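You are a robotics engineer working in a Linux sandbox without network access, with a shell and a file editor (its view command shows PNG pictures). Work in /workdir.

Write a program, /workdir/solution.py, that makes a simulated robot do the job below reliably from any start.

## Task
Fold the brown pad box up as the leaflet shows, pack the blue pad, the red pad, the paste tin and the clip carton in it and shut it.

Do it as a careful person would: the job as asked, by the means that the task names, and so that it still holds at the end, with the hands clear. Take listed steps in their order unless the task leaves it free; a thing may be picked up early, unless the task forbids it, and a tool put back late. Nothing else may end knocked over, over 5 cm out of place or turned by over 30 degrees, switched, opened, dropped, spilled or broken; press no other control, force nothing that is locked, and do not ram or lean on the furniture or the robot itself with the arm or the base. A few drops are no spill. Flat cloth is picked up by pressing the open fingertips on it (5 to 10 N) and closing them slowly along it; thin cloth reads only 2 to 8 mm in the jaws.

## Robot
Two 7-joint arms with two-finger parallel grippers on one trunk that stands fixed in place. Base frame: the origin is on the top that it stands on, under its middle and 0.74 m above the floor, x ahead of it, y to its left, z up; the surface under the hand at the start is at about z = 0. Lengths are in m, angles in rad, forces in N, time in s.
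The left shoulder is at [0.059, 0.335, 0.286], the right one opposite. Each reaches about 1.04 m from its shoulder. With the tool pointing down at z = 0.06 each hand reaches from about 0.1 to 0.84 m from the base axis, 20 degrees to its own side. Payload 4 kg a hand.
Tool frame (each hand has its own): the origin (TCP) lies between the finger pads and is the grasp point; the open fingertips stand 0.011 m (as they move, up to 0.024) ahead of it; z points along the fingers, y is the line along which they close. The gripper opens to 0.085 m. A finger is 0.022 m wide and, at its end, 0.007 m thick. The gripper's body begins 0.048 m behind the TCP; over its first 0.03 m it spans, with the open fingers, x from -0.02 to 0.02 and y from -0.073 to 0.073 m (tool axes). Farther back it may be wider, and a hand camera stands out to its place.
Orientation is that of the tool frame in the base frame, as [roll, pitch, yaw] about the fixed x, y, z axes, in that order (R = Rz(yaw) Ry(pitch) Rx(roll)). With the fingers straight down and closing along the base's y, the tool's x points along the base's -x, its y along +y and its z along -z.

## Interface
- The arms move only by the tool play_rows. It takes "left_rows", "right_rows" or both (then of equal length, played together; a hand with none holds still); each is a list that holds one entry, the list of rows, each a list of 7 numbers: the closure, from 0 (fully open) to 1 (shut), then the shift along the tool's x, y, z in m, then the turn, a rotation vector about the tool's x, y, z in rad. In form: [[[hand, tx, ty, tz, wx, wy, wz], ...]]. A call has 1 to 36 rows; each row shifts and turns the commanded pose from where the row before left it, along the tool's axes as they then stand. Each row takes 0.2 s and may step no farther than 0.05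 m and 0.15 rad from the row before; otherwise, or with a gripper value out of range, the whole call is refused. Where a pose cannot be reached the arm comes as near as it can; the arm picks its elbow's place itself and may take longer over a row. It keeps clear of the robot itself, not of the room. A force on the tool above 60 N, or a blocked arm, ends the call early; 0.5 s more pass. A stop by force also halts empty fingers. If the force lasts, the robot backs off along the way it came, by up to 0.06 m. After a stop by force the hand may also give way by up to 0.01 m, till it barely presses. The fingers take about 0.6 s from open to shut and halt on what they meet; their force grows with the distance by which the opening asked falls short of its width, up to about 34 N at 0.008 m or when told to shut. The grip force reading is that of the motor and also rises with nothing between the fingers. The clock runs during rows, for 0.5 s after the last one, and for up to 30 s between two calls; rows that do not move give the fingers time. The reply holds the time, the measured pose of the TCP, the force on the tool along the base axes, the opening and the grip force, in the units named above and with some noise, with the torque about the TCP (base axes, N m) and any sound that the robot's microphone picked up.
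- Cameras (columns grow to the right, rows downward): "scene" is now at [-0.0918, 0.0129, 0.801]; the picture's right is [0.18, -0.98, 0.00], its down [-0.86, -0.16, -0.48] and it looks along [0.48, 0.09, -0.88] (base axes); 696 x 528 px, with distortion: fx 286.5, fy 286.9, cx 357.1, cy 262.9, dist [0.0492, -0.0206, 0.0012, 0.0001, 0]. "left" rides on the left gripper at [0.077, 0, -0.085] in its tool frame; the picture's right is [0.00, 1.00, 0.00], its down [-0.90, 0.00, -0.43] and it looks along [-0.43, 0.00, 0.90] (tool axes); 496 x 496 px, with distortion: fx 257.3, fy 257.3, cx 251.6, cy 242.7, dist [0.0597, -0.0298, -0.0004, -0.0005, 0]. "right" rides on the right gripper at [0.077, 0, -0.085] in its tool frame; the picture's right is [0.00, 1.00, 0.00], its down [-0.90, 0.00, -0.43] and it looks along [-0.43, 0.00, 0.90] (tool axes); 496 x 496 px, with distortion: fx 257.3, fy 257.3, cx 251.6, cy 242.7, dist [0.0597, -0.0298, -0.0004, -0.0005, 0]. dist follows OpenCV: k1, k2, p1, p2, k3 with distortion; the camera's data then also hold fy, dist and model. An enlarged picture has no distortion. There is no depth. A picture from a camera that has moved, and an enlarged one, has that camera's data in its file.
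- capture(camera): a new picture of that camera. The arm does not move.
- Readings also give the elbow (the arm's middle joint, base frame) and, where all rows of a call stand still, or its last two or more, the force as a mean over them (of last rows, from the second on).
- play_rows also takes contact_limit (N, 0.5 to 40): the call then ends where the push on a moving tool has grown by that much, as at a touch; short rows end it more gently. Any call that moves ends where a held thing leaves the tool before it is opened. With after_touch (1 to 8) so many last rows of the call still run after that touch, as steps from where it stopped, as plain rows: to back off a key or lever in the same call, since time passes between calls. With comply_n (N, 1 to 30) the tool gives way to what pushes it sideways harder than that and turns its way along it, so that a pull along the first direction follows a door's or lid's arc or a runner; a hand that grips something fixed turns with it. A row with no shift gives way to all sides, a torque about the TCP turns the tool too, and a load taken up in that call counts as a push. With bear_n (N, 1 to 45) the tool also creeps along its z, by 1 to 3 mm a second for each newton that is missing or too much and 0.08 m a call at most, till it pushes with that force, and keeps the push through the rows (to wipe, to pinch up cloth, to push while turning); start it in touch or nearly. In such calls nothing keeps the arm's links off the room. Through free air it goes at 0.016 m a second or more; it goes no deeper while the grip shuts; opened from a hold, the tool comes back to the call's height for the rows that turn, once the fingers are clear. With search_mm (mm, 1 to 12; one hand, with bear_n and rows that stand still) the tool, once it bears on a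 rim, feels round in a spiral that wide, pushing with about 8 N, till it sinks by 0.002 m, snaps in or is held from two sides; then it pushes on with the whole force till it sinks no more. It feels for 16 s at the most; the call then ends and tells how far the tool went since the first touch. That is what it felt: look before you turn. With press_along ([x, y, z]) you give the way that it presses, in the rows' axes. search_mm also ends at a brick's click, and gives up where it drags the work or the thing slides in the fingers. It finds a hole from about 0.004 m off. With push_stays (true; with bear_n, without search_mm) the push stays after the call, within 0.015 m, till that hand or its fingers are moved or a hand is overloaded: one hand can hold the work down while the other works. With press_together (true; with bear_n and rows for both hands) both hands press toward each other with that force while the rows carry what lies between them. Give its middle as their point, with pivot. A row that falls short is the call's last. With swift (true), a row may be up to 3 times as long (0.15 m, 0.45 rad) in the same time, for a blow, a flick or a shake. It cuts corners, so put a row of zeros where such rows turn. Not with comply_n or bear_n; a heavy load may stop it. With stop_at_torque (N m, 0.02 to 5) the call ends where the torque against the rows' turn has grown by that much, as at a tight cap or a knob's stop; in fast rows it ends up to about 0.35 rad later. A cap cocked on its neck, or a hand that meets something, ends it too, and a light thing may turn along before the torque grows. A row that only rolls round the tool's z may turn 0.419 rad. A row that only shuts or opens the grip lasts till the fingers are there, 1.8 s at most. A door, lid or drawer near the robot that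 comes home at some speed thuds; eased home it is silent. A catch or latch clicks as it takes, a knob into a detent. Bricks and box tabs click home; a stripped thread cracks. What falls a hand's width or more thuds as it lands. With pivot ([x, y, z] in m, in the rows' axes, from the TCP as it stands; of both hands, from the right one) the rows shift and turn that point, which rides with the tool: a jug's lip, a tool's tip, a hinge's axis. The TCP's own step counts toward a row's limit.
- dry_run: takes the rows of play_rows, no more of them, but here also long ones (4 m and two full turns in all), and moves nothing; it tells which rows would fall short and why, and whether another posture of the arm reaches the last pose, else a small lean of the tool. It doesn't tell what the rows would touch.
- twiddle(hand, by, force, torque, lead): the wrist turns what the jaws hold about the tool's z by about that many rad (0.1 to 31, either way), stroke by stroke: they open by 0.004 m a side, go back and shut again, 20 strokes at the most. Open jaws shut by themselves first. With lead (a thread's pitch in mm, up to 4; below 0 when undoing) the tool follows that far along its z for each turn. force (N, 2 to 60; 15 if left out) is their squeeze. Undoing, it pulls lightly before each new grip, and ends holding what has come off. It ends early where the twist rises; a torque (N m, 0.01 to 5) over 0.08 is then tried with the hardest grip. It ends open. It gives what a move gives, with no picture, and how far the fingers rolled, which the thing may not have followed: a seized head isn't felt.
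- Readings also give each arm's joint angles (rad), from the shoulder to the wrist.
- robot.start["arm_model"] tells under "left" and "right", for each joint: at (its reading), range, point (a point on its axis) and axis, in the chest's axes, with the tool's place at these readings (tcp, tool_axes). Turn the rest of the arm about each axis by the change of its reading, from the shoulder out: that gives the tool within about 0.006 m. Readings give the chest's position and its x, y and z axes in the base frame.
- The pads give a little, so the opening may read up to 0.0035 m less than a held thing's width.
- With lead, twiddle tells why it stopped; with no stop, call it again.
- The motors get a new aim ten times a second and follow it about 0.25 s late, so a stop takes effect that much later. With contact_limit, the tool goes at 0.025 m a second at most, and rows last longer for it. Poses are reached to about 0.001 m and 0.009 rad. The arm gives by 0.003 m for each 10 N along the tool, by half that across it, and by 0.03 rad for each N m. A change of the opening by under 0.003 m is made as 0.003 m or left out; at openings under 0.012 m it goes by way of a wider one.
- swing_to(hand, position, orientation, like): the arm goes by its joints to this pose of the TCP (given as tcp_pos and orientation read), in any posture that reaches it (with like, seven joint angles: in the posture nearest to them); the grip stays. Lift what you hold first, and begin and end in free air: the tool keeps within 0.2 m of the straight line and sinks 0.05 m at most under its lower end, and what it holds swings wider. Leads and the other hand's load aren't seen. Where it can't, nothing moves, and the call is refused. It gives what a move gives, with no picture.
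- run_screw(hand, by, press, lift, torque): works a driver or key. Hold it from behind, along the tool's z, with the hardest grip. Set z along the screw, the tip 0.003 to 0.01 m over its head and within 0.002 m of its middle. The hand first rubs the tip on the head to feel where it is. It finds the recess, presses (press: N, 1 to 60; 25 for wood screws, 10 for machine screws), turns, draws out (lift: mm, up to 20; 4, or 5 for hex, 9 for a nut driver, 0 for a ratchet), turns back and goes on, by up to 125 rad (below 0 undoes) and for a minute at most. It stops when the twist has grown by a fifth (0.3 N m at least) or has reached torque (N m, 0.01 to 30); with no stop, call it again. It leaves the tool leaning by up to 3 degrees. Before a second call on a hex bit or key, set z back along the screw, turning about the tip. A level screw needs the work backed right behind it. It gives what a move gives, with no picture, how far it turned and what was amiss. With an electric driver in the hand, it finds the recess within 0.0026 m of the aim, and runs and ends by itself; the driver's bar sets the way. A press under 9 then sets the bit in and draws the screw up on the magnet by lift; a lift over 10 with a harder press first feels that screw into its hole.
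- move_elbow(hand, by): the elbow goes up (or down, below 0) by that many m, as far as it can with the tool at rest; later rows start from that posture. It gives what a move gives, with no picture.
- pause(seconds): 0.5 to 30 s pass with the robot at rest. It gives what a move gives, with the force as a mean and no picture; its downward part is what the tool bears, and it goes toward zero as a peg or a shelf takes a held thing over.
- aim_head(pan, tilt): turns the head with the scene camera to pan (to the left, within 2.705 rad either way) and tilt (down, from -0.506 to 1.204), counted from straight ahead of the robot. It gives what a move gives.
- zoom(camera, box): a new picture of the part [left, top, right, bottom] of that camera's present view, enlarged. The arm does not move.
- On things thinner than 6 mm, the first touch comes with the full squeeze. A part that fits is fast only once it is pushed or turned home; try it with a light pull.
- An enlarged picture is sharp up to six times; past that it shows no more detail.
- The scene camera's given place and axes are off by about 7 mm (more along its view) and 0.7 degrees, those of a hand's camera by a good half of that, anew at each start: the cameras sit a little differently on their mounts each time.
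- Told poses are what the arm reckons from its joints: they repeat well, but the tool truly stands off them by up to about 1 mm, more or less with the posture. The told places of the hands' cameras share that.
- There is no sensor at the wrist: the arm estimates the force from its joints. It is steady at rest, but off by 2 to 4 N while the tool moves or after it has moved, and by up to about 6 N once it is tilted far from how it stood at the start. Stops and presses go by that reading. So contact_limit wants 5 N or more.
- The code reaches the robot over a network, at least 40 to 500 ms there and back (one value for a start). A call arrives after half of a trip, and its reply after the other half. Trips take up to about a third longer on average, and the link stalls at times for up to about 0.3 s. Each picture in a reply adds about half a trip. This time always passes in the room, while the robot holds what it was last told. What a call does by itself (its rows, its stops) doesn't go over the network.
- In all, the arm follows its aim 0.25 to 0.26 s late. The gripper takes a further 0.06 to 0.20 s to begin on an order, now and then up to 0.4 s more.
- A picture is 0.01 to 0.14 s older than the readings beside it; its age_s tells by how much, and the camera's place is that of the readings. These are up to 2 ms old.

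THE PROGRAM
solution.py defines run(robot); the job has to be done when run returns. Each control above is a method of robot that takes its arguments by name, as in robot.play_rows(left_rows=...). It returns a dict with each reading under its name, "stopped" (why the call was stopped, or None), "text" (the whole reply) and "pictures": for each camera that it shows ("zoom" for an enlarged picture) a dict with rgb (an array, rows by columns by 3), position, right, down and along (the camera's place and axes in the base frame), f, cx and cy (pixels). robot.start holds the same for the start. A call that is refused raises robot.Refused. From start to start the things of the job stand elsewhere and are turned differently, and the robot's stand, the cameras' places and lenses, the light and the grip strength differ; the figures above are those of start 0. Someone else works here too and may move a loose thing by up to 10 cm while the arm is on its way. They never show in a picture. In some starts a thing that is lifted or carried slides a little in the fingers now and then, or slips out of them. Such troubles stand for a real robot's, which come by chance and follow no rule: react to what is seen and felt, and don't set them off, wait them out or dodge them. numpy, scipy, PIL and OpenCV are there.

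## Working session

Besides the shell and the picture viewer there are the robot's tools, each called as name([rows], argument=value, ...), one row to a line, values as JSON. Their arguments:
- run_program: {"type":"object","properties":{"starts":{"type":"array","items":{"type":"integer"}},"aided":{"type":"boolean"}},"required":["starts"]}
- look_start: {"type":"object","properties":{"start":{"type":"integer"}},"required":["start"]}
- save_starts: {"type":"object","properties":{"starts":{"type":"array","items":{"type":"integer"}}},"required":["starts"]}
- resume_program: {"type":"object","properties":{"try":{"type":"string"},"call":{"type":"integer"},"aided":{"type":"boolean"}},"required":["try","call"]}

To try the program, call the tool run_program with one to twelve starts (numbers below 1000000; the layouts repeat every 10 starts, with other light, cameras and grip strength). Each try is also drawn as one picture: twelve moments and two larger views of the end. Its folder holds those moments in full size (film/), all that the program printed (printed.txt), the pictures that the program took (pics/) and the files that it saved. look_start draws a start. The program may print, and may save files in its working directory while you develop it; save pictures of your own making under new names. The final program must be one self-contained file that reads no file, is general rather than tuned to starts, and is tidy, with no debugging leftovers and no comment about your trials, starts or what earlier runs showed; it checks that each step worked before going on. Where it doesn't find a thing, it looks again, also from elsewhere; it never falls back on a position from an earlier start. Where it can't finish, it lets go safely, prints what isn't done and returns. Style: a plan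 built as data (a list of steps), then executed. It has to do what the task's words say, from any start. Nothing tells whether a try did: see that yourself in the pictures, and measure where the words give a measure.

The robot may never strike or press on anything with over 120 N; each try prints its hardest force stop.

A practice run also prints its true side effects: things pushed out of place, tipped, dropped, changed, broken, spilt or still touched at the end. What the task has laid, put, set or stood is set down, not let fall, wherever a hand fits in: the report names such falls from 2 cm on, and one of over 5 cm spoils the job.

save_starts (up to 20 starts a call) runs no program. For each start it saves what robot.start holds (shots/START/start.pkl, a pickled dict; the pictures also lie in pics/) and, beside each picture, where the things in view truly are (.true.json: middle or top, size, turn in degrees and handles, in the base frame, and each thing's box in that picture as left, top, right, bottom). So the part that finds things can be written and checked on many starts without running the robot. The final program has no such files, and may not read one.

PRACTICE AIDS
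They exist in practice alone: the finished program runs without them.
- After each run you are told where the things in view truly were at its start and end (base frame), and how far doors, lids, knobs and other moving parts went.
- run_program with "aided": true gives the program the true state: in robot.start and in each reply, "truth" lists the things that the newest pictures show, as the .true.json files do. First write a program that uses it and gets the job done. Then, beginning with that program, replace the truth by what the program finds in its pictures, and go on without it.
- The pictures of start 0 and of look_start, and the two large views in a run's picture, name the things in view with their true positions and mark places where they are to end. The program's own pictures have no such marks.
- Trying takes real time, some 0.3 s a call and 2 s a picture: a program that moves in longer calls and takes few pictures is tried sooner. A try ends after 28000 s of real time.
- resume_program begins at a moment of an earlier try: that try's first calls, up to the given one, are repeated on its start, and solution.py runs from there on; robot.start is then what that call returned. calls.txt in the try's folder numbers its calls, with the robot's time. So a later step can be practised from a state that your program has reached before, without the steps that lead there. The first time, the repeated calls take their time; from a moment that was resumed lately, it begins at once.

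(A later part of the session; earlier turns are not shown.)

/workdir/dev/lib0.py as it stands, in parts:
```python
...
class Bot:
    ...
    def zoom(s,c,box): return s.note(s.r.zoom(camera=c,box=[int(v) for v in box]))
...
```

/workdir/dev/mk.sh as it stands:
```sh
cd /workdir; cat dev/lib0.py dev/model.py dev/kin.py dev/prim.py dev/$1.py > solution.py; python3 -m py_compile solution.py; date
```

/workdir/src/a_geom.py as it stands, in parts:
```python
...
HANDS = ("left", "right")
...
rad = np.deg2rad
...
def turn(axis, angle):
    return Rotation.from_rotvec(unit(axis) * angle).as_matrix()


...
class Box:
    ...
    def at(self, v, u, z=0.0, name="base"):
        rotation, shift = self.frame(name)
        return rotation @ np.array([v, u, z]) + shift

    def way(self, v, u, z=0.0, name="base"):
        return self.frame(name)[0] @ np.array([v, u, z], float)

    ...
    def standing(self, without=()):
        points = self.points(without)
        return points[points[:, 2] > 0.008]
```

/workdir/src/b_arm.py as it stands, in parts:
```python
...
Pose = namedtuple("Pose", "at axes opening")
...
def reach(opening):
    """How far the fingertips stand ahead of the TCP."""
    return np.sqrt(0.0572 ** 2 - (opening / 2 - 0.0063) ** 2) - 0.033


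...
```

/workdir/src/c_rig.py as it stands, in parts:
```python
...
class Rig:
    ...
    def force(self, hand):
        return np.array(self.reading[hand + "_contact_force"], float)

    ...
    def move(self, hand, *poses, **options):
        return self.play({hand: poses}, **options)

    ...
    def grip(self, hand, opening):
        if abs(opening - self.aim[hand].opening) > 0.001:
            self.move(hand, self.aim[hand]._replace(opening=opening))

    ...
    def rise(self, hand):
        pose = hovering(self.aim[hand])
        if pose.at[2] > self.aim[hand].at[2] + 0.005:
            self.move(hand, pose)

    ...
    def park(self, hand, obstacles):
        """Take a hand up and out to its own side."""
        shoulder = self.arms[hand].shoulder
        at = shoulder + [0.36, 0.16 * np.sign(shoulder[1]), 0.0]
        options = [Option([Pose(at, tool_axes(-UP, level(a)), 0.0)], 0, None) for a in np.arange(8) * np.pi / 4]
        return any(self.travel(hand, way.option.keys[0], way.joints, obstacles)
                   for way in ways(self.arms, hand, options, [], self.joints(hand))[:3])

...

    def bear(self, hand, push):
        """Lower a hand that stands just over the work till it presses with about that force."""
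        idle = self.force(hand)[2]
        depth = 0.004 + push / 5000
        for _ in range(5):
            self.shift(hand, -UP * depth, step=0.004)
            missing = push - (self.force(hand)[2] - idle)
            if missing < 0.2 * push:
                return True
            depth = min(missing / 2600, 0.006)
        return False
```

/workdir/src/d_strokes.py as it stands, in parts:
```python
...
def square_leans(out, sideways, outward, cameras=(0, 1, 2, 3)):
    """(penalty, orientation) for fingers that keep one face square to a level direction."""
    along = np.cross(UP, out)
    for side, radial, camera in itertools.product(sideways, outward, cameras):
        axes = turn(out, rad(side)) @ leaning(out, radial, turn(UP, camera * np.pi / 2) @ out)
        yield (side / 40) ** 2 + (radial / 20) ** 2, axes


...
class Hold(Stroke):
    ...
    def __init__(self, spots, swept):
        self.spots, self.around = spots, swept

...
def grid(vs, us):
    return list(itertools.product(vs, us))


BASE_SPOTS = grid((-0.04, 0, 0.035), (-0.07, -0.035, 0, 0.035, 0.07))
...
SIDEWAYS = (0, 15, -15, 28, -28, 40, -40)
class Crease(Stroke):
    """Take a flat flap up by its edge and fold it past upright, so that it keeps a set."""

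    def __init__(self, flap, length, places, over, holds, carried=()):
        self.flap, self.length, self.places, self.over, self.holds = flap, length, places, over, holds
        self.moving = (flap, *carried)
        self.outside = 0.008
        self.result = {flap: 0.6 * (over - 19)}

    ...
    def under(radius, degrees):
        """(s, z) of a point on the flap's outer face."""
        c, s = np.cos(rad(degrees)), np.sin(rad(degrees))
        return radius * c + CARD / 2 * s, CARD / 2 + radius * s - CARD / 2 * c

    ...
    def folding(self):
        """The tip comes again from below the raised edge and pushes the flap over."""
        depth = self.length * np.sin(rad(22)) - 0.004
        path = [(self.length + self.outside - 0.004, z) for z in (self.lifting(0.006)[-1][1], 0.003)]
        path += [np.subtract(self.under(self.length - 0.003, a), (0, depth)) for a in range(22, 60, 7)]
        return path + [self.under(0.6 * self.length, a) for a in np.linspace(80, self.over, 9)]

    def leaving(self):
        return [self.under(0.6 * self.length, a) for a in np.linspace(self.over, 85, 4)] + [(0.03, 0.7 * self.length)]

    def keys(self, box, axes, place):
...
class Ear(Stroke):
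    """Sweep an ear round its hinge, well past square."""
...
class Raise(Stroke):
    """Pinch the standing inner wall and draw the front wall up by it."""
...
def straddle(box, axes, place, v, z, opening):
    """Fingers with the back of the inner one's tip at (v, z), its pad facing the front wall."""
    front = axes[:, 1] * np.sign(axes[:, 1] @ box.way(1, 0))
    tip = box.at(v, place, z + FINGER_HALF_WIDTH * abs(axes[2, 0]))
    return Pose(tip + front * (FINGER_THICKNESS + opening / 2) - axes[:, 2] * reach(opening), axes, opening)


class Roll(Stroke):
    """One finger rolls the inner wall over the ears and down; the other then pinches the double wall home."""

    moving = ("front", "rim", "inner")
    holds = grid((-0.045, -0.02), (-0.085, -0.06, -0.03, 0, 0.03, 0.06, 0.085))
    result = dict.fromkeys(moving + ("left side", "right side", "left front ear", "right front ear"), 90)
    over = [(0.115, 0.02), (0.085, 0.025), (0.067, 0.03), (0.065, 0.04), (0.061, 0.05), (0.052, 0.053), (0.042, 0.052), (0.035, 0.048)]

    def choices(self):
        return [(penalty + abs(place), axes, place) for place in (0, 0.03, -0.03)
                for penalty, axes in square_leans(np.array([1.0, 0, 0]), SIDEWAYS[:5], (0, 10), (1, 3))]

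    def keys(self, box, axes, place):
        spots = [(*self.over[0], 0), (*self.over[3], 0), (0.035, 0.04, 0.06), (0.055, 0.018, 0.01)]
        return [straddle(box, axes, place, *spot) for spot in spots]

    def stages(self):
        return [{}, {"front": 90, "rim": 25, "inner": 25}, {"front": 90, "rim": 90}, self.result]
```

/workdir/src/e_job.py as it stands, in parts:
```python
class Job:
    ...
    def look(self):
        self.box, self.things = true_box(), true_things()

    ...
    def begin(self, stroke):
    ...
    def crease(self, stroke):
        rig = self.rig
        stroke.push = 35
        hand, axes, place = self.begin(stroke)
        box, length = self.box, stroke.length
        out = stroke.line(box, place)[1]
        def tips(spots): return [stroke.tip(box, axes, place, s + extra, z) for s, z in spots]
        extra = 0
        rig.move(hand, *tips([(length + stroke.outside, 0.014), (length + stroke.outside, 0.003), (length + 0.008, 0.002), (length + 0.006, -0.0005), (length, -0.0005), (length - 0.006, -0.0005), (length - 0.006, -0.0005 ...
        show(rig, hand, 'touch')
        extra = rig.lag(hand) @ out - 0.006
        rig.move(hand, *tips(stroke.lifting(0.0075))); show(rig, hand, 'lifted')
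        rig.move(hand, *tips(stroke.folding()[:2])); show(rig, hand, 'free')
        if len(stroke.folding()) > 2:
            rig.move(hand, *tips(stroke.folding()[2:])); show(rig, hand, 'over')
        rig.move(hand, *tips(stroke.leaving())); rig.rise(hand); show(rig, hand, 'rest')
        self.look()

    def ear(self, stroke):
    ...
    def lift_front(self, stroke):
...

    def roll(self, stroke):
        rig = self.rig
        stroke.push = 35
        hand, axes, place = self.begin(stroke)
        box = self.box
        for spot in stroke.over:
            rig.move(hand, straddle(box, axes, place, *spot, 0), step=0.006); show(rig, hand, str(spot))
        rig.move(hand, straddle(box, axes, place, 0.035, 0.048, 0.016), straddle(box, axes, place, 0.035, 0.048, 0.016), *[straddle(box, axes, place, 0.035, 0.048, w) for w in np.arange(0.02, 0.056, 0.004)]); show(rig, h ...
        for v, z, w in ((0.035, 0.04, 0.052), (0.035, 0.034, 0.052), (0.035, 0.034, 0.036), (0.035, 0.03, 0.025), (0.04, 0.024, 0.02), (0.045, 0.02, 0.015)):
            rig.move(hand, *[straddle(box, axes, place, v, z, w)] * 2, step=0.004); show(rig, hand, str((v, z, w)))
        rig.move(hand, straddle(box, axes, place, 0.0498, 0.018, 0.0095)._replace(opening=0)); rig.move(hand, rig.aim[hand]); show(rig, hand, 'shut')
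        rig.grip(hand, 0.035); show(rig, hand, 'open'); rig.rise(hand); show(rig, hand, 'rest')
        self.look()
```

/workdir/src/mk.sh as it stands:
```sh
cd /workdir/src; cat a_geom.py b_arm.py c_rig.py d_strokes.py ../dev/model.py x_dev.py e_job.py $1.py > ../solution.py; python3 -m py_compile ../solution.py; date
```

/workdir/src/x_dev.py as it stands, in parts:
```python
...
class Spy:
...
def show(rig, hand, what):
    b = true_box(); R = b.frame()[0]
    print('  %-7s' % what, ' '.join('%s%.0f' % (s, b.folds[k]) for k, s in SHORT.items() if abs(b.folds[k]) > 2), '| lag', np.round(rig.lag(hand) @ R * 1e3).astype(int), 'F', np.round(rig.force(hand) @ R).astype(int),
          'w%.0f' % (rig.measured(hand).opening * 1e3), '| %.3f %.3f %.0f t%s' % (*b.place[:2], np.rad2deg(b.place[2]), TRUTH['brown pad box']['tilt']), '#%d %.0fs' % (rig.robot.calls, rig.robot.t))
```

```bash
cd /workdir; for r in 012_start4 013_start4 015_start4 016_start4 017_start0 018_start0 020_start0 021_start0; do echo == $r; head -c 900 runs/$r/printed.txt; done | cut -c1-220 | head -70
```

```text
== 012_start4
down dp [0.2 1.8 8.1] F [-3.7  5.3 23.1] w 0.0864 3.5 ang 0.1 [0.264, -0.018, 0.002] 0
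arc 0 w 0.0776 tilt -2 dp [ 0.5 -3.1  9.4] F [ 0.1 -5.5 29.2] w 0.0771 21.7 ang 0.3 [0.264, -0.02, 0.002] 0
arc 35 w 0.0737 tilt 15 dp [ 0.7 -3.5  8.6] F [-2.5 -4.8 25.8] w 0.073 19.2 ang 33.3 [0.264, -0.02, 0.002] 0
released dp [1.4 0.2 7.6] F [-1.8 -0.3 21. ] w 0.088 7.8 ang -0.0 [0.265, -0.021, 0.002] 0
== 013_start4
down dp [0.9 2.  8. ] F [-3.3  4.3 22.5] w 0.0864 3.8 ang 0.1 [0.264, -0.018, 0.002] 0
arc 0 w 0.0756 tilt -2 dp [ 0.8 -5.2 10.8] F [ 0.9 -9.8 25.8] w 0.0739 22.5 ang 0.1 [0.264, -0.022, 0.002] 0
arc 35 w 0.0717 tilt 15 dp [ 0.9 -3.6  8.9] F [-1. -8. 27.] w 0.0701 20.7 ang 30.8 [0.264, -0.019, 0.002] 0
STOP stopped in row 3 (right hand): the held thing left the tool; the commanded pose is now the measured one
arc 50 w 0.0678 tilt 23 dp [0. 0. 0.] F [-0.6  2.   3.2] w 0.0624 0.1 ang 14.3 [0.264, -0.013, 0.002] 0
arc 60 w 0.0645 tilt 28 dp [0.4 0.  0.8] F [0.8 1.5 4.4] w 0.0595 0.0 ang 14.3 [0.264, -0.013, 0.002] 0
arc 70 w 0.0607 tilt 33 dp [ 0.1 -0.8  0.5] F [1.1 0.4 4. ] w 0.0557 0.1 ang 14.3 [0.263, -0.013, 0.002] 0
off dp [0.1 0.3 0.2] F [-0.2  2.1  0.7] w 0.0851 0.0 ang 14.3 [0.263, -0.011, 0.002] 0
0 0.15 0 left hand would fall short: row 1 (row 1: the arm would meet the robot's bod== 015_start4
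swing left q [-0.17  1.49  0.14  2.53 -0.75  1.27 -2.45] room 0.019 lim 0.00 miss 0.0000
  refused it found no way there; nothing moved
  refused it found no way there; nothing moved
  refused it found no way there; nothing moved
  refused it found no way there; nothing moved
  refused it found no way there; nothing moved
swing left q [-0.22  1.74  0.02  1.81 -0.48  1.87 -2.88] room -0.120 lim 0.17 miss 0.0000
  refused it found no way there; nothing moved
  refused it found no way there; nothing moved
  refused it found no way there; nothing moved
  refused it found no way there; nothing moved
  refused it found no way there; nothing moved
swing right q [-0.67  1.26 -0.72  2.3  -0.4   1.16  2.64] room 0.057 lim 0.23 miss 0.0000
  refused it found no way there; nothing moved
  refused it found no way there; nothing moved
  refused it found no way there; nothing moved
  refused it found n== 016_start4
PRY d 0.005 press 0.011 sq 0.004 bias 1
swing right q [ 0.26  0.75 -0.77  1.67  0.58  0.99  0.37] room 0.104 lim 0.26 miss 0.0000
  got [ 0.28  0.74 -0.74  1.66  0.55  0.98  0.39] None t 26.3
down dp [-0.1  0.6  9.9] F [-2.6 -1.  22.1] w 0.0496 5.6 ang [-0.1, -0.1, 0.4] [0.264, -0.018] 92.0
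to 0 dp [ 2.3  1.  11.2] F [-1.1 -1.  23.6] w 0.0384 12.1 ang [-0.1, -0.4, 0.6] [0.266, -0.018] 92.0
to 5 dp [ 2.4  1.1 10.4] F [ 1.7 -1.5 22. ] w 0.0384 11.5 ang [-0.1, -0.1, 4.0] [0.266, -0.018] 92.0
to 10 dp [ 2.6  1.3 10.2] F [ 1.7 -0.2 20.2] w 0.0384 11.0 ang [-0.1, 0.7, 7.5] [0.266, -0.018] 92.0
to 15 dp [2.8 1.  9.9] F [ 2.2 -0.2 21. ] w 0.0384 10.9 ang [-0.2, 1.6, 10.7] [0.266, -0.018] 92.0
STOP stopped in row 1 (right hand): the held thing left the tool; the commanded pose is now the measured one
to 20 dp [0. 0. 0.] F [0.  0.8 4.1] w 0.0365 0.1 ang [-0.2, -0.2, 0.6] [0.274, -0.017] 92.0
off d== 017_start0
PRY ['left side'] d 0.035 N 25 sq 0.005 bias 1
swing right q [ 0.69  0.26 -0.02  2.28 -0.03  0.58  2.22] room 0.128 lim 0.14 miss 0.0000
  got [ 0.67  0.26 -0.04  2.28 -0.02  0.58  2.21] None t 4.1
 down 0.0106 ang [0.0] tilt -1.8 depth 0.4 gap 10.1 anchor d 36.9 z 2.1 w 82.5 grip 12 F [ 4. 26.]
 to 0 ang [0.0] tilt -1.9 depth 0.3 gap 0.5 anchor d 33.5 z 2.3 w 69.5 grip 16 F [ 6. 28.]
 to 10 ang [6.7] tilt 2.4 depth -0.0 gap 0.5 anchor d 34.5 z 1.7 w 70.5 grip 18 F [ 7. 23.]
 to 20 ang [16.4] tilt 7.9 depth -0.1 gap -0.2 anchor d 33.3 z 1.8 w 68.0 grip 19 F [ 9. 23.]
 to 25 ang [21.0] tilt 10.8 depth 0.1 gap -0.3 anchor d 33.3 z 1.1 w 67.6 grip 18 F [ 7. 24.]
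 to 30 ang [26.1] tilt 13.8 depth 0.1 gap -0.1 anchor d 32.4 z 1.1 w 66.3 grip 18 F [ 8. 23.]
 to 35 ang [30.6] tilt 16.6 depth -0.1 gap -0.2 anchor d 32.7 z 1.0 w 65.9 grip 15 F [ 8. 22.]
 to 40 ang [12.2] tilt 20.2 depth -9.1 gap == 018_start0
travel right 1 [ 0.7   0.25 -0.02  2.27 -0.03  0.6   2.21] room 0.128 lim 0.06 miss 0.0000
 down    [0.0] dp 0.2 6.7 F 2 20 w 85.7 g 1 [0.308, -0.007] 77.0 0 t 6
 squeeze [0.1] dp 0.6 7.2 F 5 20 w 70.5 g 16 [0.309, -0.006] 77.0 0 t 8
 30      [25.9] dp 1.6 5.7 F 6 17 w 62.9 g 12 [0.309, -0.005] 77.0 0 t 10
 top     [15.3] dp 0.1 1.2 F 0 2 w 48.5 g 0 [0.309, -0.002] 78.0 0 t 13
 free    [15.3] dp -0.6 -0.2 F 2 -0 w 80.4 g 0 [0.308, -0.001] 78.0 0 t 15
 grasp   [22.7] dp 1.3 3.7 F 7 11 w 14.8 g 33 [0.302, 0.026] 83.0 0 t 18
 over    [13.5] dp -1.6 5.2 F -2 0 w 3.2 g 0 [0.304, 0.029] 82.0 0 t 20
STOP stopped in row 1 (right hand): the held thing left the tool; the commanded pose is now the measured one
 off     [5.5] dp 0.0 0.0 F -1 1 w 0.0 g 27 [0.305, 0.027] 82.0 0 t 20
travel right 0 [ 1.17  0.75  0.18  1.34 -0.12  1.09  2.02] room 0.132 lim 0.48 miss 0.0000
 down    [0.1] dp 8.1 12.8 F == 020_start0
travel right 1 [ 0.66  0.23 -0.03  2.3  -0.07  0.56  2.28] room 0.129 lim 0.12 miss 0.0000
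travel left 0 [ 0.25  0.44 -0.54  2.08 -0.02  0.55 -2.05] room 0.095 lim 0.36 miss 0.0000
 hold left p[0.3186 0.0373 0.028 ] dp(mm)[-0.1 -0.7 11.8] dR 0.007 F[-4.2  0.3 31.3] w 0.0000
 touch   [0.0] dp 5.6 -0.2 F 12 2 w 76.8 g 6 [0.308, -0.007] 77.0 0 t 12
```

```bash
cd /workdir; cat runs/020_start0/printed.txt runs/021_start0/printed.txt | cut -c1-170 | head -60
```

```text
travel right 1 [ 0.66  0.23 -0.03  2.3  -0.07  0.56  2.28] room 0.129 lim 0.12 miss 0.0000
travel left 0 [ 0.25  0.44 -0.54  2.08 -0.02  0.55 -2.05] room 0.095 lim 0.36 miss 0.0000
 hold left p[0.3186 0.0373 0.028 ] dp(mm)[-0.1 -0.7 11.8] dR 0.007 F[-4.2  0.3 31.3] w 0.0000
 touch   [0.0] dp 5.6 -0.2 F 12 2 w 76.8 g 6 [0.308, -0.007] 77.0 0 t 12
 30      [23.4] dp 5.6 -1.4 F 9 -2 w 76.4 g 4 [0.308, -0.006] 77.0 0 t 14
 top     [55.0] dp 4.8 1.0 F 11 5 w 76.8 g 6 [0.308, -0.006] 77.0 0 t 17
 free    [23.7] dp 0.2 -0.1 F 0 -0 w 75.2 g 0 [0.308, -0.006] 77.0 0 t 18
 grasp   [84.9] dp -0.3 1.0 F 2 2 w 3.2 g 7 [0.309, -0.006] 77.0 0 t 26
 over    [109.1] dp -0.9 2.0 F 1 5 w 3.2 g 7 [0.309, -0.007] 77.0 0 t 28
 off     [54.6] dp -0.0 0.2 F 2 -1 w 24.9 g 0 [0.309, -0.007] 77.0 0 t 30
travel left 1 [ 0.19  0.4  -0.51  2.1   0.21  0.67 -0.59] room 0.114 lim 0.34 miss 0.0000
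travel right 0 [-0.15  0.67 -1.29  2.23  1.01  0.67  2.69] room 0.096 lim 0.20 miss 0.0000
 hold right p[ 0.2981 -0.0516  0.028 ] dp(mm)[-0.2  0.4  9.3] dR 0.008 F[-1.7 -4.9 30.6] w 0.0000
 touch   [0.1] dp 6.5 -0.5 F 11 -0 w 76.8 g 7 [0.309, -0.006] 77.0 0 t 49
 30      [27.2] dp 5.4 -0.5 F 8 1 w 76.8 g 6 [0.309, -0.006] 77.0 0 t 51
 top     [59.1] dp 4.4 1.6 F 9 5 w 76.8 g 6 [0.309, -0.006] 77.0 0 t 53
 free    [26.1] dp -0.2 -0.5 F -0 1 w 75.2 g 0 [0.309, -0.006] 77.0 0 t 54
 grasp   [85.2] dp 0.5 1.3 F 2 1 w 3.2 g 5 [0.309, -0.006] 77.0 0 t 62
 over    [109.3] dp 0.1 1.8 F 1 4 w 3.2 g 5 [0.309, -0.006] 77.0 0 t 64
 off     [54.8] dp -0.3 -0.1 F -1 -0 w 24.9 g 0 [0.309, -0.006] 77.0 0 t 67
travel left 0 [ 0.34  0.57 -0.26  1.85  0.21  0.74 -2.06] room 0.085 lim 0.62 miss 0.0000
 ear     [41.9, -1.4] dp 0.2 -0.1 F 1 0 w 0.0 g 27 [0.309, -0.006] 77.0 0 t 76
 off     [41.9, -1.4] dp 0.5 0.2 F -1 -1 w 0.0 g 28 [0.309, -0.006] 77.0 0 t 78
travel left 0 [ 0.54  0.3  -0.23  2.38  0.15  0.48 -2.23] room 0.085 lim 0.12 miss 0.0000
 ear     [41.9, -1.5] dp 0.5 0.0 F -1 0 w 0.0 g 27 [0.309, -0.006] 77.0 0 t 85
 off     [41.9, -1.5] dp 0.0 0.6 F -1 1 w 0.0 g 27 [0.309, -0.006] 77.0 0 t 86
travel left 0 [ 0.38  0.42 -0.42  2.05  0.03  0.61 -2.12] room 0.159 lim 0.39 miss 0.0000
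 hold left p[0.321  0.0462 0.0275] dp(mm)[-0.6 -0.5  6. ] dR 0.003 F[-2.8  1.6 14.9] w 0.0000
travel right 0 [-0.34  1.26 -1.7   2.11  1.24  1.52  2.7 ] room 0.082 lim 0.36 miss 0.0000
 ear     [41.7, -1.5] dp 0.0 -0.1 F 1 0 w 0.0 g 26 [0.309, -0.006] 77.0 0 t 100
 off     [41.7, -1.5] dp 0.0 -0.2 F -0 -1 w 0.0 g 25 [0.309, -0.006] 77.0 0 t 101
travel right 0 [ 0.09  1.07 -1.7   2.41  1.14  1.28  2.01] room 0.080 lim 0.10 miss 0.0000
 ear     [41.7, -1.5] dp 0.2 -0.5 F 0 -0 w 0.0 g 26 [0.309, -0.006] 77.0 0 t 109
 off     [41.7, -1.5] dp 0.3 0.4 F 0 -1 w 0.0 g 25 [0.309, -0.006] 77.0 0 t 110
front_wall=0 wall_top=-0 inner_wall=-0 right_front_ear=-1 left_front_ear=-2 right_side=42 back_wall=0 left_side=42 right_back_ear=-2 left_back_ear=-2 left_lid_wing=-0 lid
travel right 1 [ 0.63  0.19 -0.    2.35  0.    0.6   2.27] room 0.142 lim 0.07 miss 0.0000
travel left 0 [ 0.18  0.41 -0.49  2.12 -0.1   0.55 -1.88] room 0.169 lim 0.32 miss 0.0000
 hold left p[0.3274 0.0719 0.0276] dp(mm)[ 0.6 -0.1 10.6] dR 0.007 F[-3.3  2.9 30.7] w 0.0000
 touch   [-0.0] dp 5.7 0.9 F 11 5 w 0.0 g 25 [0.308, -0.007] 77.0 0 t 12
 30      [23.5] dp 5.5 -1.5 F 10 -2 w 0.0 g 25 [0.308, -0.006] 77.0 0 t 14
 60      [44.2] dp 5.2 0.7 F 12 3 w 0.0 g 25 [0.308, -0.006] 76.0 0 t 16
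 90      [83.3] dp 2.3 9.2 F 7 32 w 0.0 g 25 [0.308, -0.006] 76.0 0 t 18
 to110   [105.0] dp -3.2 9.6 F -1 25 w 0.0 g 26 [0.308, -0.006] 76.0 0 t 20
 rest    [49.3] dp -0.2 -0.1 F 1 -0 w 0.0 g 25 [0.308, -0.006] 77.0 0 t 21
 +8s     [49.3] dp -0.2 -0.0 F 0 -0 w 0.0 g 25 [0.308, -0.006] 76.0 0 t 30
 to130   [124.9] dp 1.8 0.3 F 4 2 w 0.0 g 25 [0.308, -0.006] 76.0 0 t 32
 rest    [64.9] dp -0.1 0.3 F 1 -0 w 0.0 g 26 [0.308, -0.006] 76.0 0 t 34
 +8s     [64.7] dp -0.4 0.2 F 0 -0 w 0.0 g 25 [0.308, -0.006] 76.0 0 t 43
 to150   [138.2] dp 1.9 2.7 F 8 10 w 0.0 g 25 [0.308, -0.006] 76.0 0 t 45
 rest    [72.8] dp -0.3 0.1 F 0 -0 w 0.0 g 26 [0.308, -0.006] 76.0 0 t 48
 +8s     [72.6] dp -0.5 -0.0 F 0 -0 w 0.0 g 25 [0.309, -0.007] 76.0 0 t 56
 to165   [143.3] dp 2.7 6.7 F 10 17 w 0.0 g 26 [0.309, -0.007] 76.0 0 t 59
 rest    [78.7] dp 0.3 0.3 F 1 0 w 0.0 g 25 [0.309, -0.007] 76.0 0 t 62
 +8s     [78.5] dp -0.1 0.2 F 0 0 w 0.0 g 25 [0.309, -0.007] 76.0 0 t 70
 to178   [148.5] dp 2.4 10.5 F 10 28 w 0.0 g 25 [0.309, -0.007] 76.0 0 t 73
 rest    [84.2] dp 0.1 0.4 F 0 -0 w 0.0 g 25 [0.309, -0.007] 76.0 0 t 76
 +8s     [84.0] dp -0.2 0.3 F -0 -0 w 0.0 g 25 [0.309, -0.007] 76.0 0 t 85
travel left 0 [ 1.25  0.21  0.68  2.52  0.05  0.11 -1.98] room 0.151 lim 0.00 miss 0.0546
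travel right 0 [-0.29  0.68 -1.39  2.31  1.04  0.68  2.68] room 0.162 lim 0.11 miss 0.0000
 hold right p[ 0.2893 -0.0856  0.028 ] dp(mm)[0.1 0.4 9.9] dR 0.006 F[-1.3 -4.6 31.7] w 0.0000
```

```bash
cd /workdir/src; python3 - <<'E'
s=open('d_strokes.py').read()
s=s.replace('''    def __init__(self, flap, length, places, over, holds, carried=()):
        self.flap, self.length, self.places, self.over, self.holds = flap, length, places, over, holds
''','''    def __init__(self, flap, length, places, over, holds, carried=(), press=0):
        self.flap, self.length, self.places, self.over, self.holds = flap, length, places, over, holds
        self.press = press
''')
s=s.replace('''        return path + [self.under(0.6 * self.length, a) for a in np.linspace(80, self.over, 9)]

    def leaving(self):
        return [self.under(0.6 * self.length, a) for a in np.linspace(self.over, 85, 4)] + [(0.03, 0.7 * self.length)]
''','''        return path + self.tipping()

    def tipping(self):
        angles = np.linspace(80, self.over, 9)
        return [self.under(self.length * np.interp(a, (110, 140), (0.6, 0.9)), a) for a in angles]

    def leaving(self):
        return self.tipping()[::-2] + [(0.03, 0.7 * self.length)]
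''')
s=s.replace('''class Roll(Stroke):''','''class Pinch(Stroke):
    """One finger holds the front wall up while the other rolls the inner wall over the ears and home."""

    moving = ("front", "rim", "inner")
    holds = grid((-0.045, -0.02), (-0.085, -0.06, -0.03, 0, 0.03, 0.06, 0.085))
    result = dict.fromkeys(moving + ("left side", "right side", "left front ear", "right front ear"), 90)
    # (v, z) of the outer fingertip, outward lean, opening
    path = [(0.118, 0.022, 36, 0.085), (0.085, 0.03, 36, 0.085), (0.064, 0.037, 36, 0.085), (0.064, 0.037, 36, 0.043),
            (0.064, 0.034, 22, 0.038), (0.064, 0.028, 7, 0.033), (0.064, 0.022, 0, 0.022), (0.0645, 0.018, 0, 0.013)]

    def choices(self):
        return [(penalty + abs(place), axes, place) for place in (0, 0.03, -0.03)
                for penalty, axes in square_leans(np.array([1.0, 0, 0]), SIDEWAYS[:5], (0,), (1, 3))]

    @staticmethod
    def pose(box, axes, place, v, z, lean, opening):
        axes = turn(box.way(0, 1), rad(lean)) @ axes
        front = axes[:, 1] * np.sign(axes[:, 1] @ box.way(1, 0))
        return Pose(box.at(v, place, z) - front * opening / 2 - axes[:, 2] * reach(opening), axes, opening)

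    def keys(self, box, axes, place):
        return [self.pose(box, axes, place, *self.path[k]) for k in (0, 2, 5, 7)]

    def stages(self):
        return [{}, {"front": 90}, {"front": 90, "rim": 100}, self.result]


class Roll(Stroke):''')
s=s.replace("over = [(0.115, 0.02), (0.085, 0.025), (0.067, 0.03), (0.065, 0.04), (0.061, 0.05), (0.052, 0.053), (0.042, 0.052), (0.035, 0.048)]",
"over = [(0.12, 0.02), (0.085, 0.025), (0.068, 0.03), (0.066, 0.045), (0.056, 0.056), (0.04, 0.058), (0.03, 0.054), (0.026, 0.046), (0.026, 0.036), (0.029, 0.026), (0.034, 0.018), (0.04, 0.012), (0.046, 0.011)]")
open('d_strokes.py','w').write(s)
s=open('e_job.py').read()
s=s.replace('''show(rig, hand, 'over')
        rig.move(hand, *tips(stroke.leaving()))''','''show(rig, hand, 'over')
        if stroke.press:
            rig.bear(hand, stroke.press, idle); show(rig, hand, 'pressed')
        rig.move(hand, *tips(stroke.leaving()))''')
s=s.replace("show(rig, hand, 'free')","show(rig, hand, 'free'); idle = rig.force(hand)[2]")
i=s.index('    def roll(self')
s=s[:i]+'''    def roll(self, stroke):
        rig = self.rig
        stroke.push = 35
        hand, axes, place = self.begin(stroke)
        box = self.box
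        for spot in stroke.over + [(0.03, 0.02), (0.02, 0.04), (0.0, 0.06)]:
            rig.move(hand, straddle(box, axes, place, *spot, 0), step=0.006); show(rig, hand, str(spot))
            if rig.force(hand)[2] > 30: break
        rig.rise(hand); show(rig, hand, 'rest')
        self.look()

    def pinch(self, stroke):
        rig = self.rig
        stroke.push = 30
        hand, axes, place = self.begin(stroke)
        box = self.box
        last = stroke.path[0]
        for spot in stroke.path:
            rig.move(hand, *[stroke.pose(box, axes, place, *p) for p in np.linspace(last, spot, 7)]); show(rig, hand, str(spot))
            last = spot
        rig.grip(hand, 0); rig.move(hand, rig.aim[hand]); show(rig, hand, 'shut')
        rig.grip(hand, 0.035); show(rig, hand, 'open'); rig.rise(hand); show(rig, hand, 'rest')
        self.look()
'''
open('e_job.py','w').write(s)
s=open('c_rig.py').read()
s=s.replace('''    def bear(self, hand, push):
        """Lower a hand that stands just over the work till it presses with about that force."""
        idle = self.force(hand)[2]
        depth = 0.004 + push / 5000
''','''    def bear(self, hand, push, idle=None):
        """Lower a hand that stands on or just over the work till it presses with about that force."""
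        depth = 0.004 + push / 5000 if idle is None else 0.002
        idle = self.force(hand)[2] if idle is None else idle
''').replace("if missing < 0.2 * push:","if missing < 0.12 * push:")
open('c_rig.py','w').write(s)
E
cat > m1.py <<'E'
def run(robot):
    robot = Spy(robot); robot.capture(camera='scene')
    job = Job(robot)
    first = abs(job.box.place[0] - 0.308) < 0.002
    for s in ('left', 'right'):
        job.crease(Crease(s + ' side', 0.042, (0, 0.04, -0.04), 145, BASE_SPOTS, (s + ' front ear', s + ' back ear'), 25 if first else 36))
    for s in ('left front', 'left back', 'right front', 'right back'):
        job.ear(Ear(s + ' ear'))
    job.crease(Crease("rim", 0.047, (0, 0.03, -0.03), 128 if first else 170, BASE_SPOTS, ("front", "inner")))
    job.lift_front(Raise())
    if first: job.roll(Roll())
    job.pinch(Pinch())
    for h in HANDS: job.rig.park(h, job.box.standing())
    robot.zoom(camera='scene', box=[310,200,460,340])
E
sh mk.sh m1
```

```text
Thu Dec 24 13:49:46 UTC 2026
```

run_program(starts=[0,6], aided=true)

```text
start 0: the program ran to its end; ended at 323 s after 193 calls; force stops 0; side effects: none; picture: runs/027_start0/film.png
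truly, at the start (base frame, m): brown pad box middle [0.308, -0.007, 0.002], turned 77.0 degrees; blue pad middle [0.428, 0.268, 0.021], turned 95.0 degrees; brown pad box inside top [0.307, -0.006, 0.003], turned 77.0 degrees; red pad middle [0.351, 0.264, 0.021], turned 90.0 degrees; paste tin middle [0.272, 0.261, 0.023], turned 101.0 degrees; clip carton middle [0.197, 0.257, 0.023], turned 97.0 degrees; brown pad box front wall middle [0.392, -0.026, 0.002], turned to -0.0 degrees (shut 90.0, open 0.0); brown pad box wall top middle [0.416, -0.032, 0.002], turned to -0.0 degrees (shut 90.0, open 0.0); brown pad box inner wall middle [0.44, -0.038, 0.002], turned to -0.0 degrees (shut 90.0, open 0.0); brown pad box right front ear middle [0.426, 0.11, 0.002], turned to -0.0 degrees (shut 90.0, open 0.0); brown pad box left front ear middle [0.362, -0.164, 0.002], turned to -0.0 degrees (shut 90.0, open 0.0); brown pad box right side middle [0.341, 0.13, 0.002], turned to 0.0 degrees (shut 90.0, open 0.0); brown pad box back wall middle [0.225, 0.013, 0.002], turned to -0.0 degrees (shut 90.0, open 0.0); brown pad box left side middle [0.276, -0.143, 0.002], turned to 0.0 degrees (shut 90.0, open 0.0); brown pad box right back ear middle [0.258, 0.15, 0.002], turned to 0.0 degrees (shut 90.0, open 0.0); brown pad box left back ear middle [0.193, -0.124, 0.002], turned to 0.0 degrees (shut 90.0, open 0.0)
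truly, at the end (base frame, m): brown pad box middle [0.307, 0.0, 0.002], turned 69.0 degrees; blue pad middle [0.431, 0.272, 0.021], turned 90.0 degrees; brown pad box inside top [0.306, 0.0, 0.003], turned 69.0 degrees; red pad middle [0.354, 0.275, 0.021], turned 85.0 degrees; paste tin middle [0.275, 0.278, 0.023], turned 96.0 degrees; clip carton middle [0.2, 0.281, 0.023], turned 92.0 degrees; beige shorts middle [0.222, -0.629, 0.036], its own corners (two of the hem, then the upper outer ends) [[0.272, -0.641, 0.001], [0.266, -0.524, 0.001], [0.156, -0.511, 0.004], [0.134, -0.66, 0.002]], the middle of its top edge [0.202, -0.553, 0.001], 17% lying open; pad kit board middle [0.315, 0.277, 0.006], turned 88.0 degrees; brown pad box left front ear middle [0.341, -0.152, 0.023], turned to -19.2 degrees (shut 90.0, open 0.0)
truly, parts that move: brown pad box front wall turns from 90 (shut) to 0 (open) degrees: -0 at the start, -0.2 to 12.5 on the way, -0 at the end; brown pad box wall top turns from 90 (shut) to 0 (open) degrees: -0 at the start, -0.3 to 107.6 on the way, 41.2 at the end; brown pad box inner wall turns from 90 (shut) to 0 (open) degrees: -0 at the start, -1.7 to 14.3 on the way, -1.5 at the end; brown pad box right front ear turns from 90 (shut) to 0 (open) degrees: -0 at the start, -77.7 to -0 on the way, -22.6 at the end; brown pad box left front ear turns from 90 (shut) to 0 (open) degrees: -0 at the start, -59.7 to -0 on the way, -19.2 at the end; brown pad box right side turns from 90 (shut) to 0 (open) degrees: 0 at the start, 0 to 160.8 on the way, 88.5 at the end; brown pad box back wall turns from 90 (shut) to 0 (open) degrees: -0 at the start, -0 to 0.3 on the way, 0.1 at the end; brown pad box left side turns from 90 (shut) to 0 (open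) degrees: 0 at the start, 0 to 156.9 on the way, 87 at the end
4 rbe-11 | lag [-1  0  1] F [-3  0 -1] w0 | 0.308 0.000 -21 t0 #163 269s
Pinch front plan 2.7s ['0.5', '0.6', '0.6', '0.6']
   left z[ 0.  0. -1.] x[-0. -1.  0.] 0.03 c0.2 right z[ 0.18  0.18 -0.97] x[-0.7 -0.7 -0.3] (-0.045, 0) c0.2
   refused swing_to it found no way there; nothing moved
    room [-0.008 -0.007] [ 1.134  0.372 -0.058  2.15  -2.683 -0.468 -1.166] [ 1.183  0.374  0.     2.148 -2.728 -0.464 -1.124]
   refused swing_to it found no way there; nothing moved
    room [-0.008 -0.007] [ 1.134  0.372 -0.058  2.15  -2.683 -0.468 -1.166] [ 1.159  0.373 -0.029  2.149 -2.706 -0.466 -1.145]
   refused swing_to it found no way there; nothing moved
    room [-0.008 -0.007] [ 1.134  0.372 -0.058  2.15  -2.683 -0.468 -1.166] [ 1.146  0.372 -0.044  2.149 -2.694 -0.467 -1.155]
   refused swing_to it found no way there; nothing moved
    room [-0.008 -0.008] [ 1.134  0.372 -0.058  2.15  -2.683 -0.468 -1.166] [ 1.14   0.372 -0.051  2.15  -2.689 -0.468 -1.161]
  held    R41 lS88 rS87 lfe-23 rfe-19 lbe-14 rbe-11 | lag [ 1  0 12] F [ 0 -7 29] w0 | 0.307 -0.001 -21 t0 #176 284s
  (0.118, 0.022, 36, 0.085) R38 lS88 rS87 lfe-23 rfe-19 lbe-14 rbe-11 | lag [0 0 0] F [ 1  0 -1] w85 | 0.307 -0.001 -21 t0 #177 286s
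  (0.085, 0.03, 36, 0.085) R41 lS88 rS87 lfe-23 rfe-19 lbe-14 rbe-11 | lag [0 0 0] F [ 1 -1 -2] w85 | 0.307 0.000 -21 t0 #178 288s
  (0.064, 0.037, 36, 0.085) R41 lS88 rS87 lfe-23 rfe-19 lbe-14 rbe-11 | lag [ 0  0 -1] F [ 1  0 -2] w85 | 0.308 0.000 -21 t0 #179 291s
  (0.064, 0.037, 36, 0.043) R41 lS88 rS87 lfe-23 rfe-19 lbe-14 rbe-11 | lag [ 0  0 -1] F [ 2  2 -3] w44 | 0.308 0.000 -21 t0 #180 293s
  (0.064, 0.034, 22, 0.038) R41 lS88 rS87 lfe-23 rfe-19 lbe-14 rbe-11 | lag [ 0  0 -1] F [ 0  1 -1] w38 | 0.308 0.000 -21 t0 #181 295s
  (0.064, 0.028, 7, 0.033) R41 lS88 rS87 lfe-23 rfe-19 lbe-14 rbe-11 | lag [0 0 0] F [-1  0  1] w34 | 0.308 0.000 -21 t0 #182 298s
  (0.064, 0.022, 0, 0.022) R41 lS88 rS87 lfe-23 rfe-19 lbe-14 rbe-11 | lag [0 0 0] F [ 1 -2  1] w22 | 0.308 0.000 -21 t0 #183 300s
  (0.0645, 0.018, 0, 0.013) R41 lS88 rS87 lfe-23 rfe-19 lbe-14 rbe-11 | lag [-1  0  0] F [-1 -1  0] w12 | 0.308 0.000 -21 t0 #184 302s
  shut    R41 lS88 rS87 lfe-23 rfe-19 lbe-14 rbe-11 | lag [-1  0  0] F [-1 -1  0] w0 | 0.308 0.000 -21 t0 #186 305s
  open    R41 lS88 rS87 lfe-23 rfe-19 lbe-14 rbe-11 | lag [-1  0  0] F [-1 -1  0] w36 | 0.308 0.000 -21 t0 #187 306s
  rest    R41 lS88 rS87 lfe-23 rfe-19 lbe-14 rbe-11 | lag [0 0 0] F [ 3 -2 -1] w36 | 0.308 0.000 -21 t0 #188 308s

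start 6: the program ran to its end; ended at 283 s after 163 calls; force stops 2, the hardest at 66 N; side effects: pad box front is still touched; pad box inner is still touched; picture: runs/027_start6/film.png
truly, at the start (base frame, m): brown pad box middle [0.272, -0.043, 0.002], turned 106.0 degrees; blue pad middle [0.43, 0.229, 0.021], turned 88.0 degrees; brown pad box inside top [0.271, -0.043, 0.003], turned 106.0 degrees; red pad middle [0.353, 0.234, 0.021], turned 83.0 degrees; paste tin middle [0.274, 0.239, 0.023], turned 94.0 degrees; clip carton middle [0.199, 0.243, 0.023], turned 90.0 degrees; brown pad box wall top middle [0.379, -0.012, 0.002], turned to -0.0 degrees (shut 90.0, open 0.0); brown pad box front wall middle [0.355, -0.019, 0.002], turned to -0.0 degrees (shut 90.0, open 0.0); brown pad box inner wall middle [0.402, -0.005, 0.002], turned to -0.0 degrees (shut 90.0, open 0.0); brown pad box right front ear middle [0.317, 0.117, 0.002], turned to -0.0 degrees (shut 90.0, open 0.0); brown pad box left front ear middle [0.396, -0.153, 0.002], turned to -0.0 degrees (shut 90.0, open 0.0); brown pad box right side middle [0.233, 0.092, 0.002], turned to 0.0 degrees (shut 90.0, open 0.0); brown pad box left side middle [0.311, -0.178, 0.002], turned to 0.0 degrees (shut 90.0, open 0.0); brown pad box back wall middle [0.19, -0.067, 0.002], turned to -0.0 degrees (shut 90.0, open 0.0); brown pad box right back ear middle [0.151, 0.068, 0.002], turned to 0.0 degrees (shut 90.0, open 0.0); brown pad box left back ear middle [0.23, -0.201, 0.002], turned to 0.0 degrees (shut 90.0, open 0.0)
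truly, at the end (base frame, m): brown pad box middle [0.397, 0.459, 0.183], turned -179.0 degrees; blue pad middle [0.43, 0.229, 0.021], turned 88.0 degrees; brown pad box inside top [0.397, 0.456, 0.183], turned -179.0 degrees; red pad middle [0.353, 0.234, 0.021], turned 83.0 degrees; paste tin middle [0.273, 0.241, 0.023], turned 97.0 degrees; clip carton middle [0.199, 0.243, 0.023], turned 90.0 degrees; brown pad box inner wall middle [0.39, 0.485, 0.267], turned to 3.6 degrees (shut 90.0, open 0.0); brown pad box wall top middle [0.39, 0.509, 0.268], turned to 97.1 degrees (shut 90.0, open 0.0); brown pad box front wall middle [0.391, 0.51, 0.247], turned to 40.6 degrees (shut 90.0, open 0.0); brown pad box left front ear middle [0.521, 0.511, 0.265], turned to -21.7 degrees (shut 90.0, open 0.0); brown pad box left side middle [0.516, 0.446, 0.208], turned to 84.7 degrees (shut 90.0, open 0.0); brown pad box right front ear middle [0.26, 0.507, 0.245], turned to -23.7 degrees (shut 90.0, open 0.0); brown pad box right side middle [0.276, 0.443, 0.19], turned to 87.2 degrees (shut 90.0, open 0.0); brown pad box back wall middle [0.401, 0.393, 0.129], turned to 8.0 degrees (shut 90.0, open 0.0); brown pad box left back ear middle [0.526, 0.383, 0.152], turned to -10.9 degrees (shut 90.0, open 0.0); brown pad box right back ear middle [0.272, 0.381, 0.134], turned to -21.5 degrees (shut 90.0, open 0.0)
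truly, parts that move: brown pad box wall top turns from 90 (shut) to 0 (open) degrees: -0 at the start, -0.2 to 157.4 on the way, 97.1 at the end; brown pad box front wall turns from 90 (shut) to 0 (open) degrees: -0 at the start, -0 to 84.3 on the way, 40.6 at the end; brown pad box inner wall turns from 90 (shut) to 0 (open) degrees: -0 at the start, -5.4 to 14.4 on the way, 3.6 at the end; brown pad box right front ear turns from 90 (shut) to 0 (open) degrees: -0 at the start, -60.9 to -0 on the way, -23.7 at the end; brown pad box left front ear turns from 90 (shut) to 0 (open) degrees: -0 at the start, -76.3 to -0 on the way, -21.7 at the end; brown pad box right side turns from 90 (shut) to 0 (open) degrees: 0 at the start, 0 to 157.9 on the way, 87.2 at the end; brown pad box left side turns from 90 (shut) to 0 (open) degrees: 0 at the start, 0 to 161.2 on the way, 84.7 at the end; brown pad box back wall turns from 90 (shut) to 0 (open) degrees: -0 at the start, -0.3 to 15.1 on the way, 8 at the end
6 lfe-32 rfe-36 lbe-13 rbe-10 | lag [ 3  0 -2] F [ 6 -4 -6] w3 | 0.273 -0.036 6 t0 #132 226s
  F100    F84 R38 I-5 lS81 rS82 lfe-39 rfe-42 lbe-13 rbe-10 | lag [ 8  0 -1] F [13 -5 -6] w3 | 0.272 -0.036 5 t0 #133 228s
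  back    F57 R50 lS79 rS80 lfe-22 rfe-24 lbe-13 rbe-10 | lag [-1  0 -1] F [ 0 -3 -3] w3 | 0.272 -0.036 5 t0 #134 229s
  open    F41 R62 lS79 rS80 lfe-18 rfe-21 lbe-13 rbe-10 | lag [0 0 0] F [-1 -2  0] w41 | 0.272 -0.036 5 t0 #135 230s
  rest    F41 R63 lS79 rS80 lfe-18 rfe-21 lbe-13 rbe-10 | lag [0 0 1] F [-1  0  0] w41 | 0.272 -0.036 5 t0 #136 231s
Pinch front plan 4.1s ['0.6', '0.6', '0.6', '0.6']
   left z[ 0.  0. -1.] x[-0. -1.  0.] -0.03 c0.1 right z[ 0.18 -0.18 -0.97] x[-0.7 -0.7 -0. ] (-0.045, 0.06) c0.2
  held    F41 R63 lS79 rS80 lfe-18 rfe-21 lbe-13 rbe-10 | lag [ 0  0 12] F [-4 -4 28] w0 | 0.272 -0.036 5 t0 #146 248s
  (0.118, 0.022, 36, 0.085) F41 R63 lS79 rS80 lfe-18 rfe-21 lbe-13 rbe-10 | lag [0 0 0] F [ 1 -2 -1] w85 | 0.272 -0.036 5 t0 #147 250s
  (0.085, 0.03, 36, 0.085) F55 R63 lS79 rS80 lfe-18 rfe-23 lbe-13 rbe-10 | lag [1 0 0] F [ 5 -1 -2] w85 | 0.272 -0.036 5 t0 #148 253s
  (0.064, 0.037, 36, 0.085) F81 R63 lS73 rS76 lfe-18 rfe-32 lbe-13 rbe-10 | lag [5 0 0] F [ 9 -1 -1] w85 | 0.271 -0.036 5 t1 #149 255s
  (0.064, 0.037, 36, 0.043) F74 R76 lS77 rS77 lfe-18 rfe-29 lbe-13 rbe-10 | lag [ 4 -1  0] F [ 8 -4  0] w52 | 0.270 -0.036 4 t0 #150 257s
  (0.064, 0.034, 22, 0.038) F71 R93 lS79 rS79 lfe-18 rfe-29 lbe-13 rbe-10 | lag [ 5 -1  1] F [ 9 -3  0] w50 | 0.270 -0.036 4 t0 #151 259s
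  (0.064, 0.028, 7, 0.033) F71 R106 I3 lS79 rS79 lfe-18 rfe-29 lbe-13 rbe-10 | lag [ 4 -1  5] F [8 2 9] w49 | 0.270 -0.036 4 t0 #152 261s
  (0.064, 0.022, 0, 0.022) F64 R120 I4 lS80 rS80 lfe-18 rfe-26 lbe-13 rbe-10 | lag [ 5 -1  6] F [ 6  1 12] w49 | 0.270 -0.036 4 t0 #153 263s
  (0.0645, 0.018, 0, 0.013) F55 R128 I5 lS80 rS80 lfe-18 rfe-22 lbe-13 rbe-10 | lag [ 6 -1  7] F [ 7  0 11] w49 | 0.270 -0.036 4 t0 #154 266s
  shut    F54 R129 I5 lS80 rS80 lfe-18 rfe-22 lbe-13 rbe-10 | lag [ 6 -1  7] F [ 7  0 12] w49 | 0.270 -0.036 4 t0 #156 268s
  open    F55 R128 I5 lS80 rS80 lfe-18 rfe-22 lbe-13 rbe-10 | lag [ 6 -1  7] F [ 1 -1  1] w49 | 0.270 -0.036 4 t0 #157 269s
   STOP stopped in row 3 (right hand): the force on the tool passed its limit at 66 N (the readings are from after the stop); the commanded pose is now the measured one
  rest    F61 R100 I3 B12 L3 lS95 rS85 lfe-18 rfe-30 lbe-27 rbe-10 | lag [0 0 0] F [ 1 -1 -1] w50 | 0.274 -0.030 7 t18 #158 270s
```

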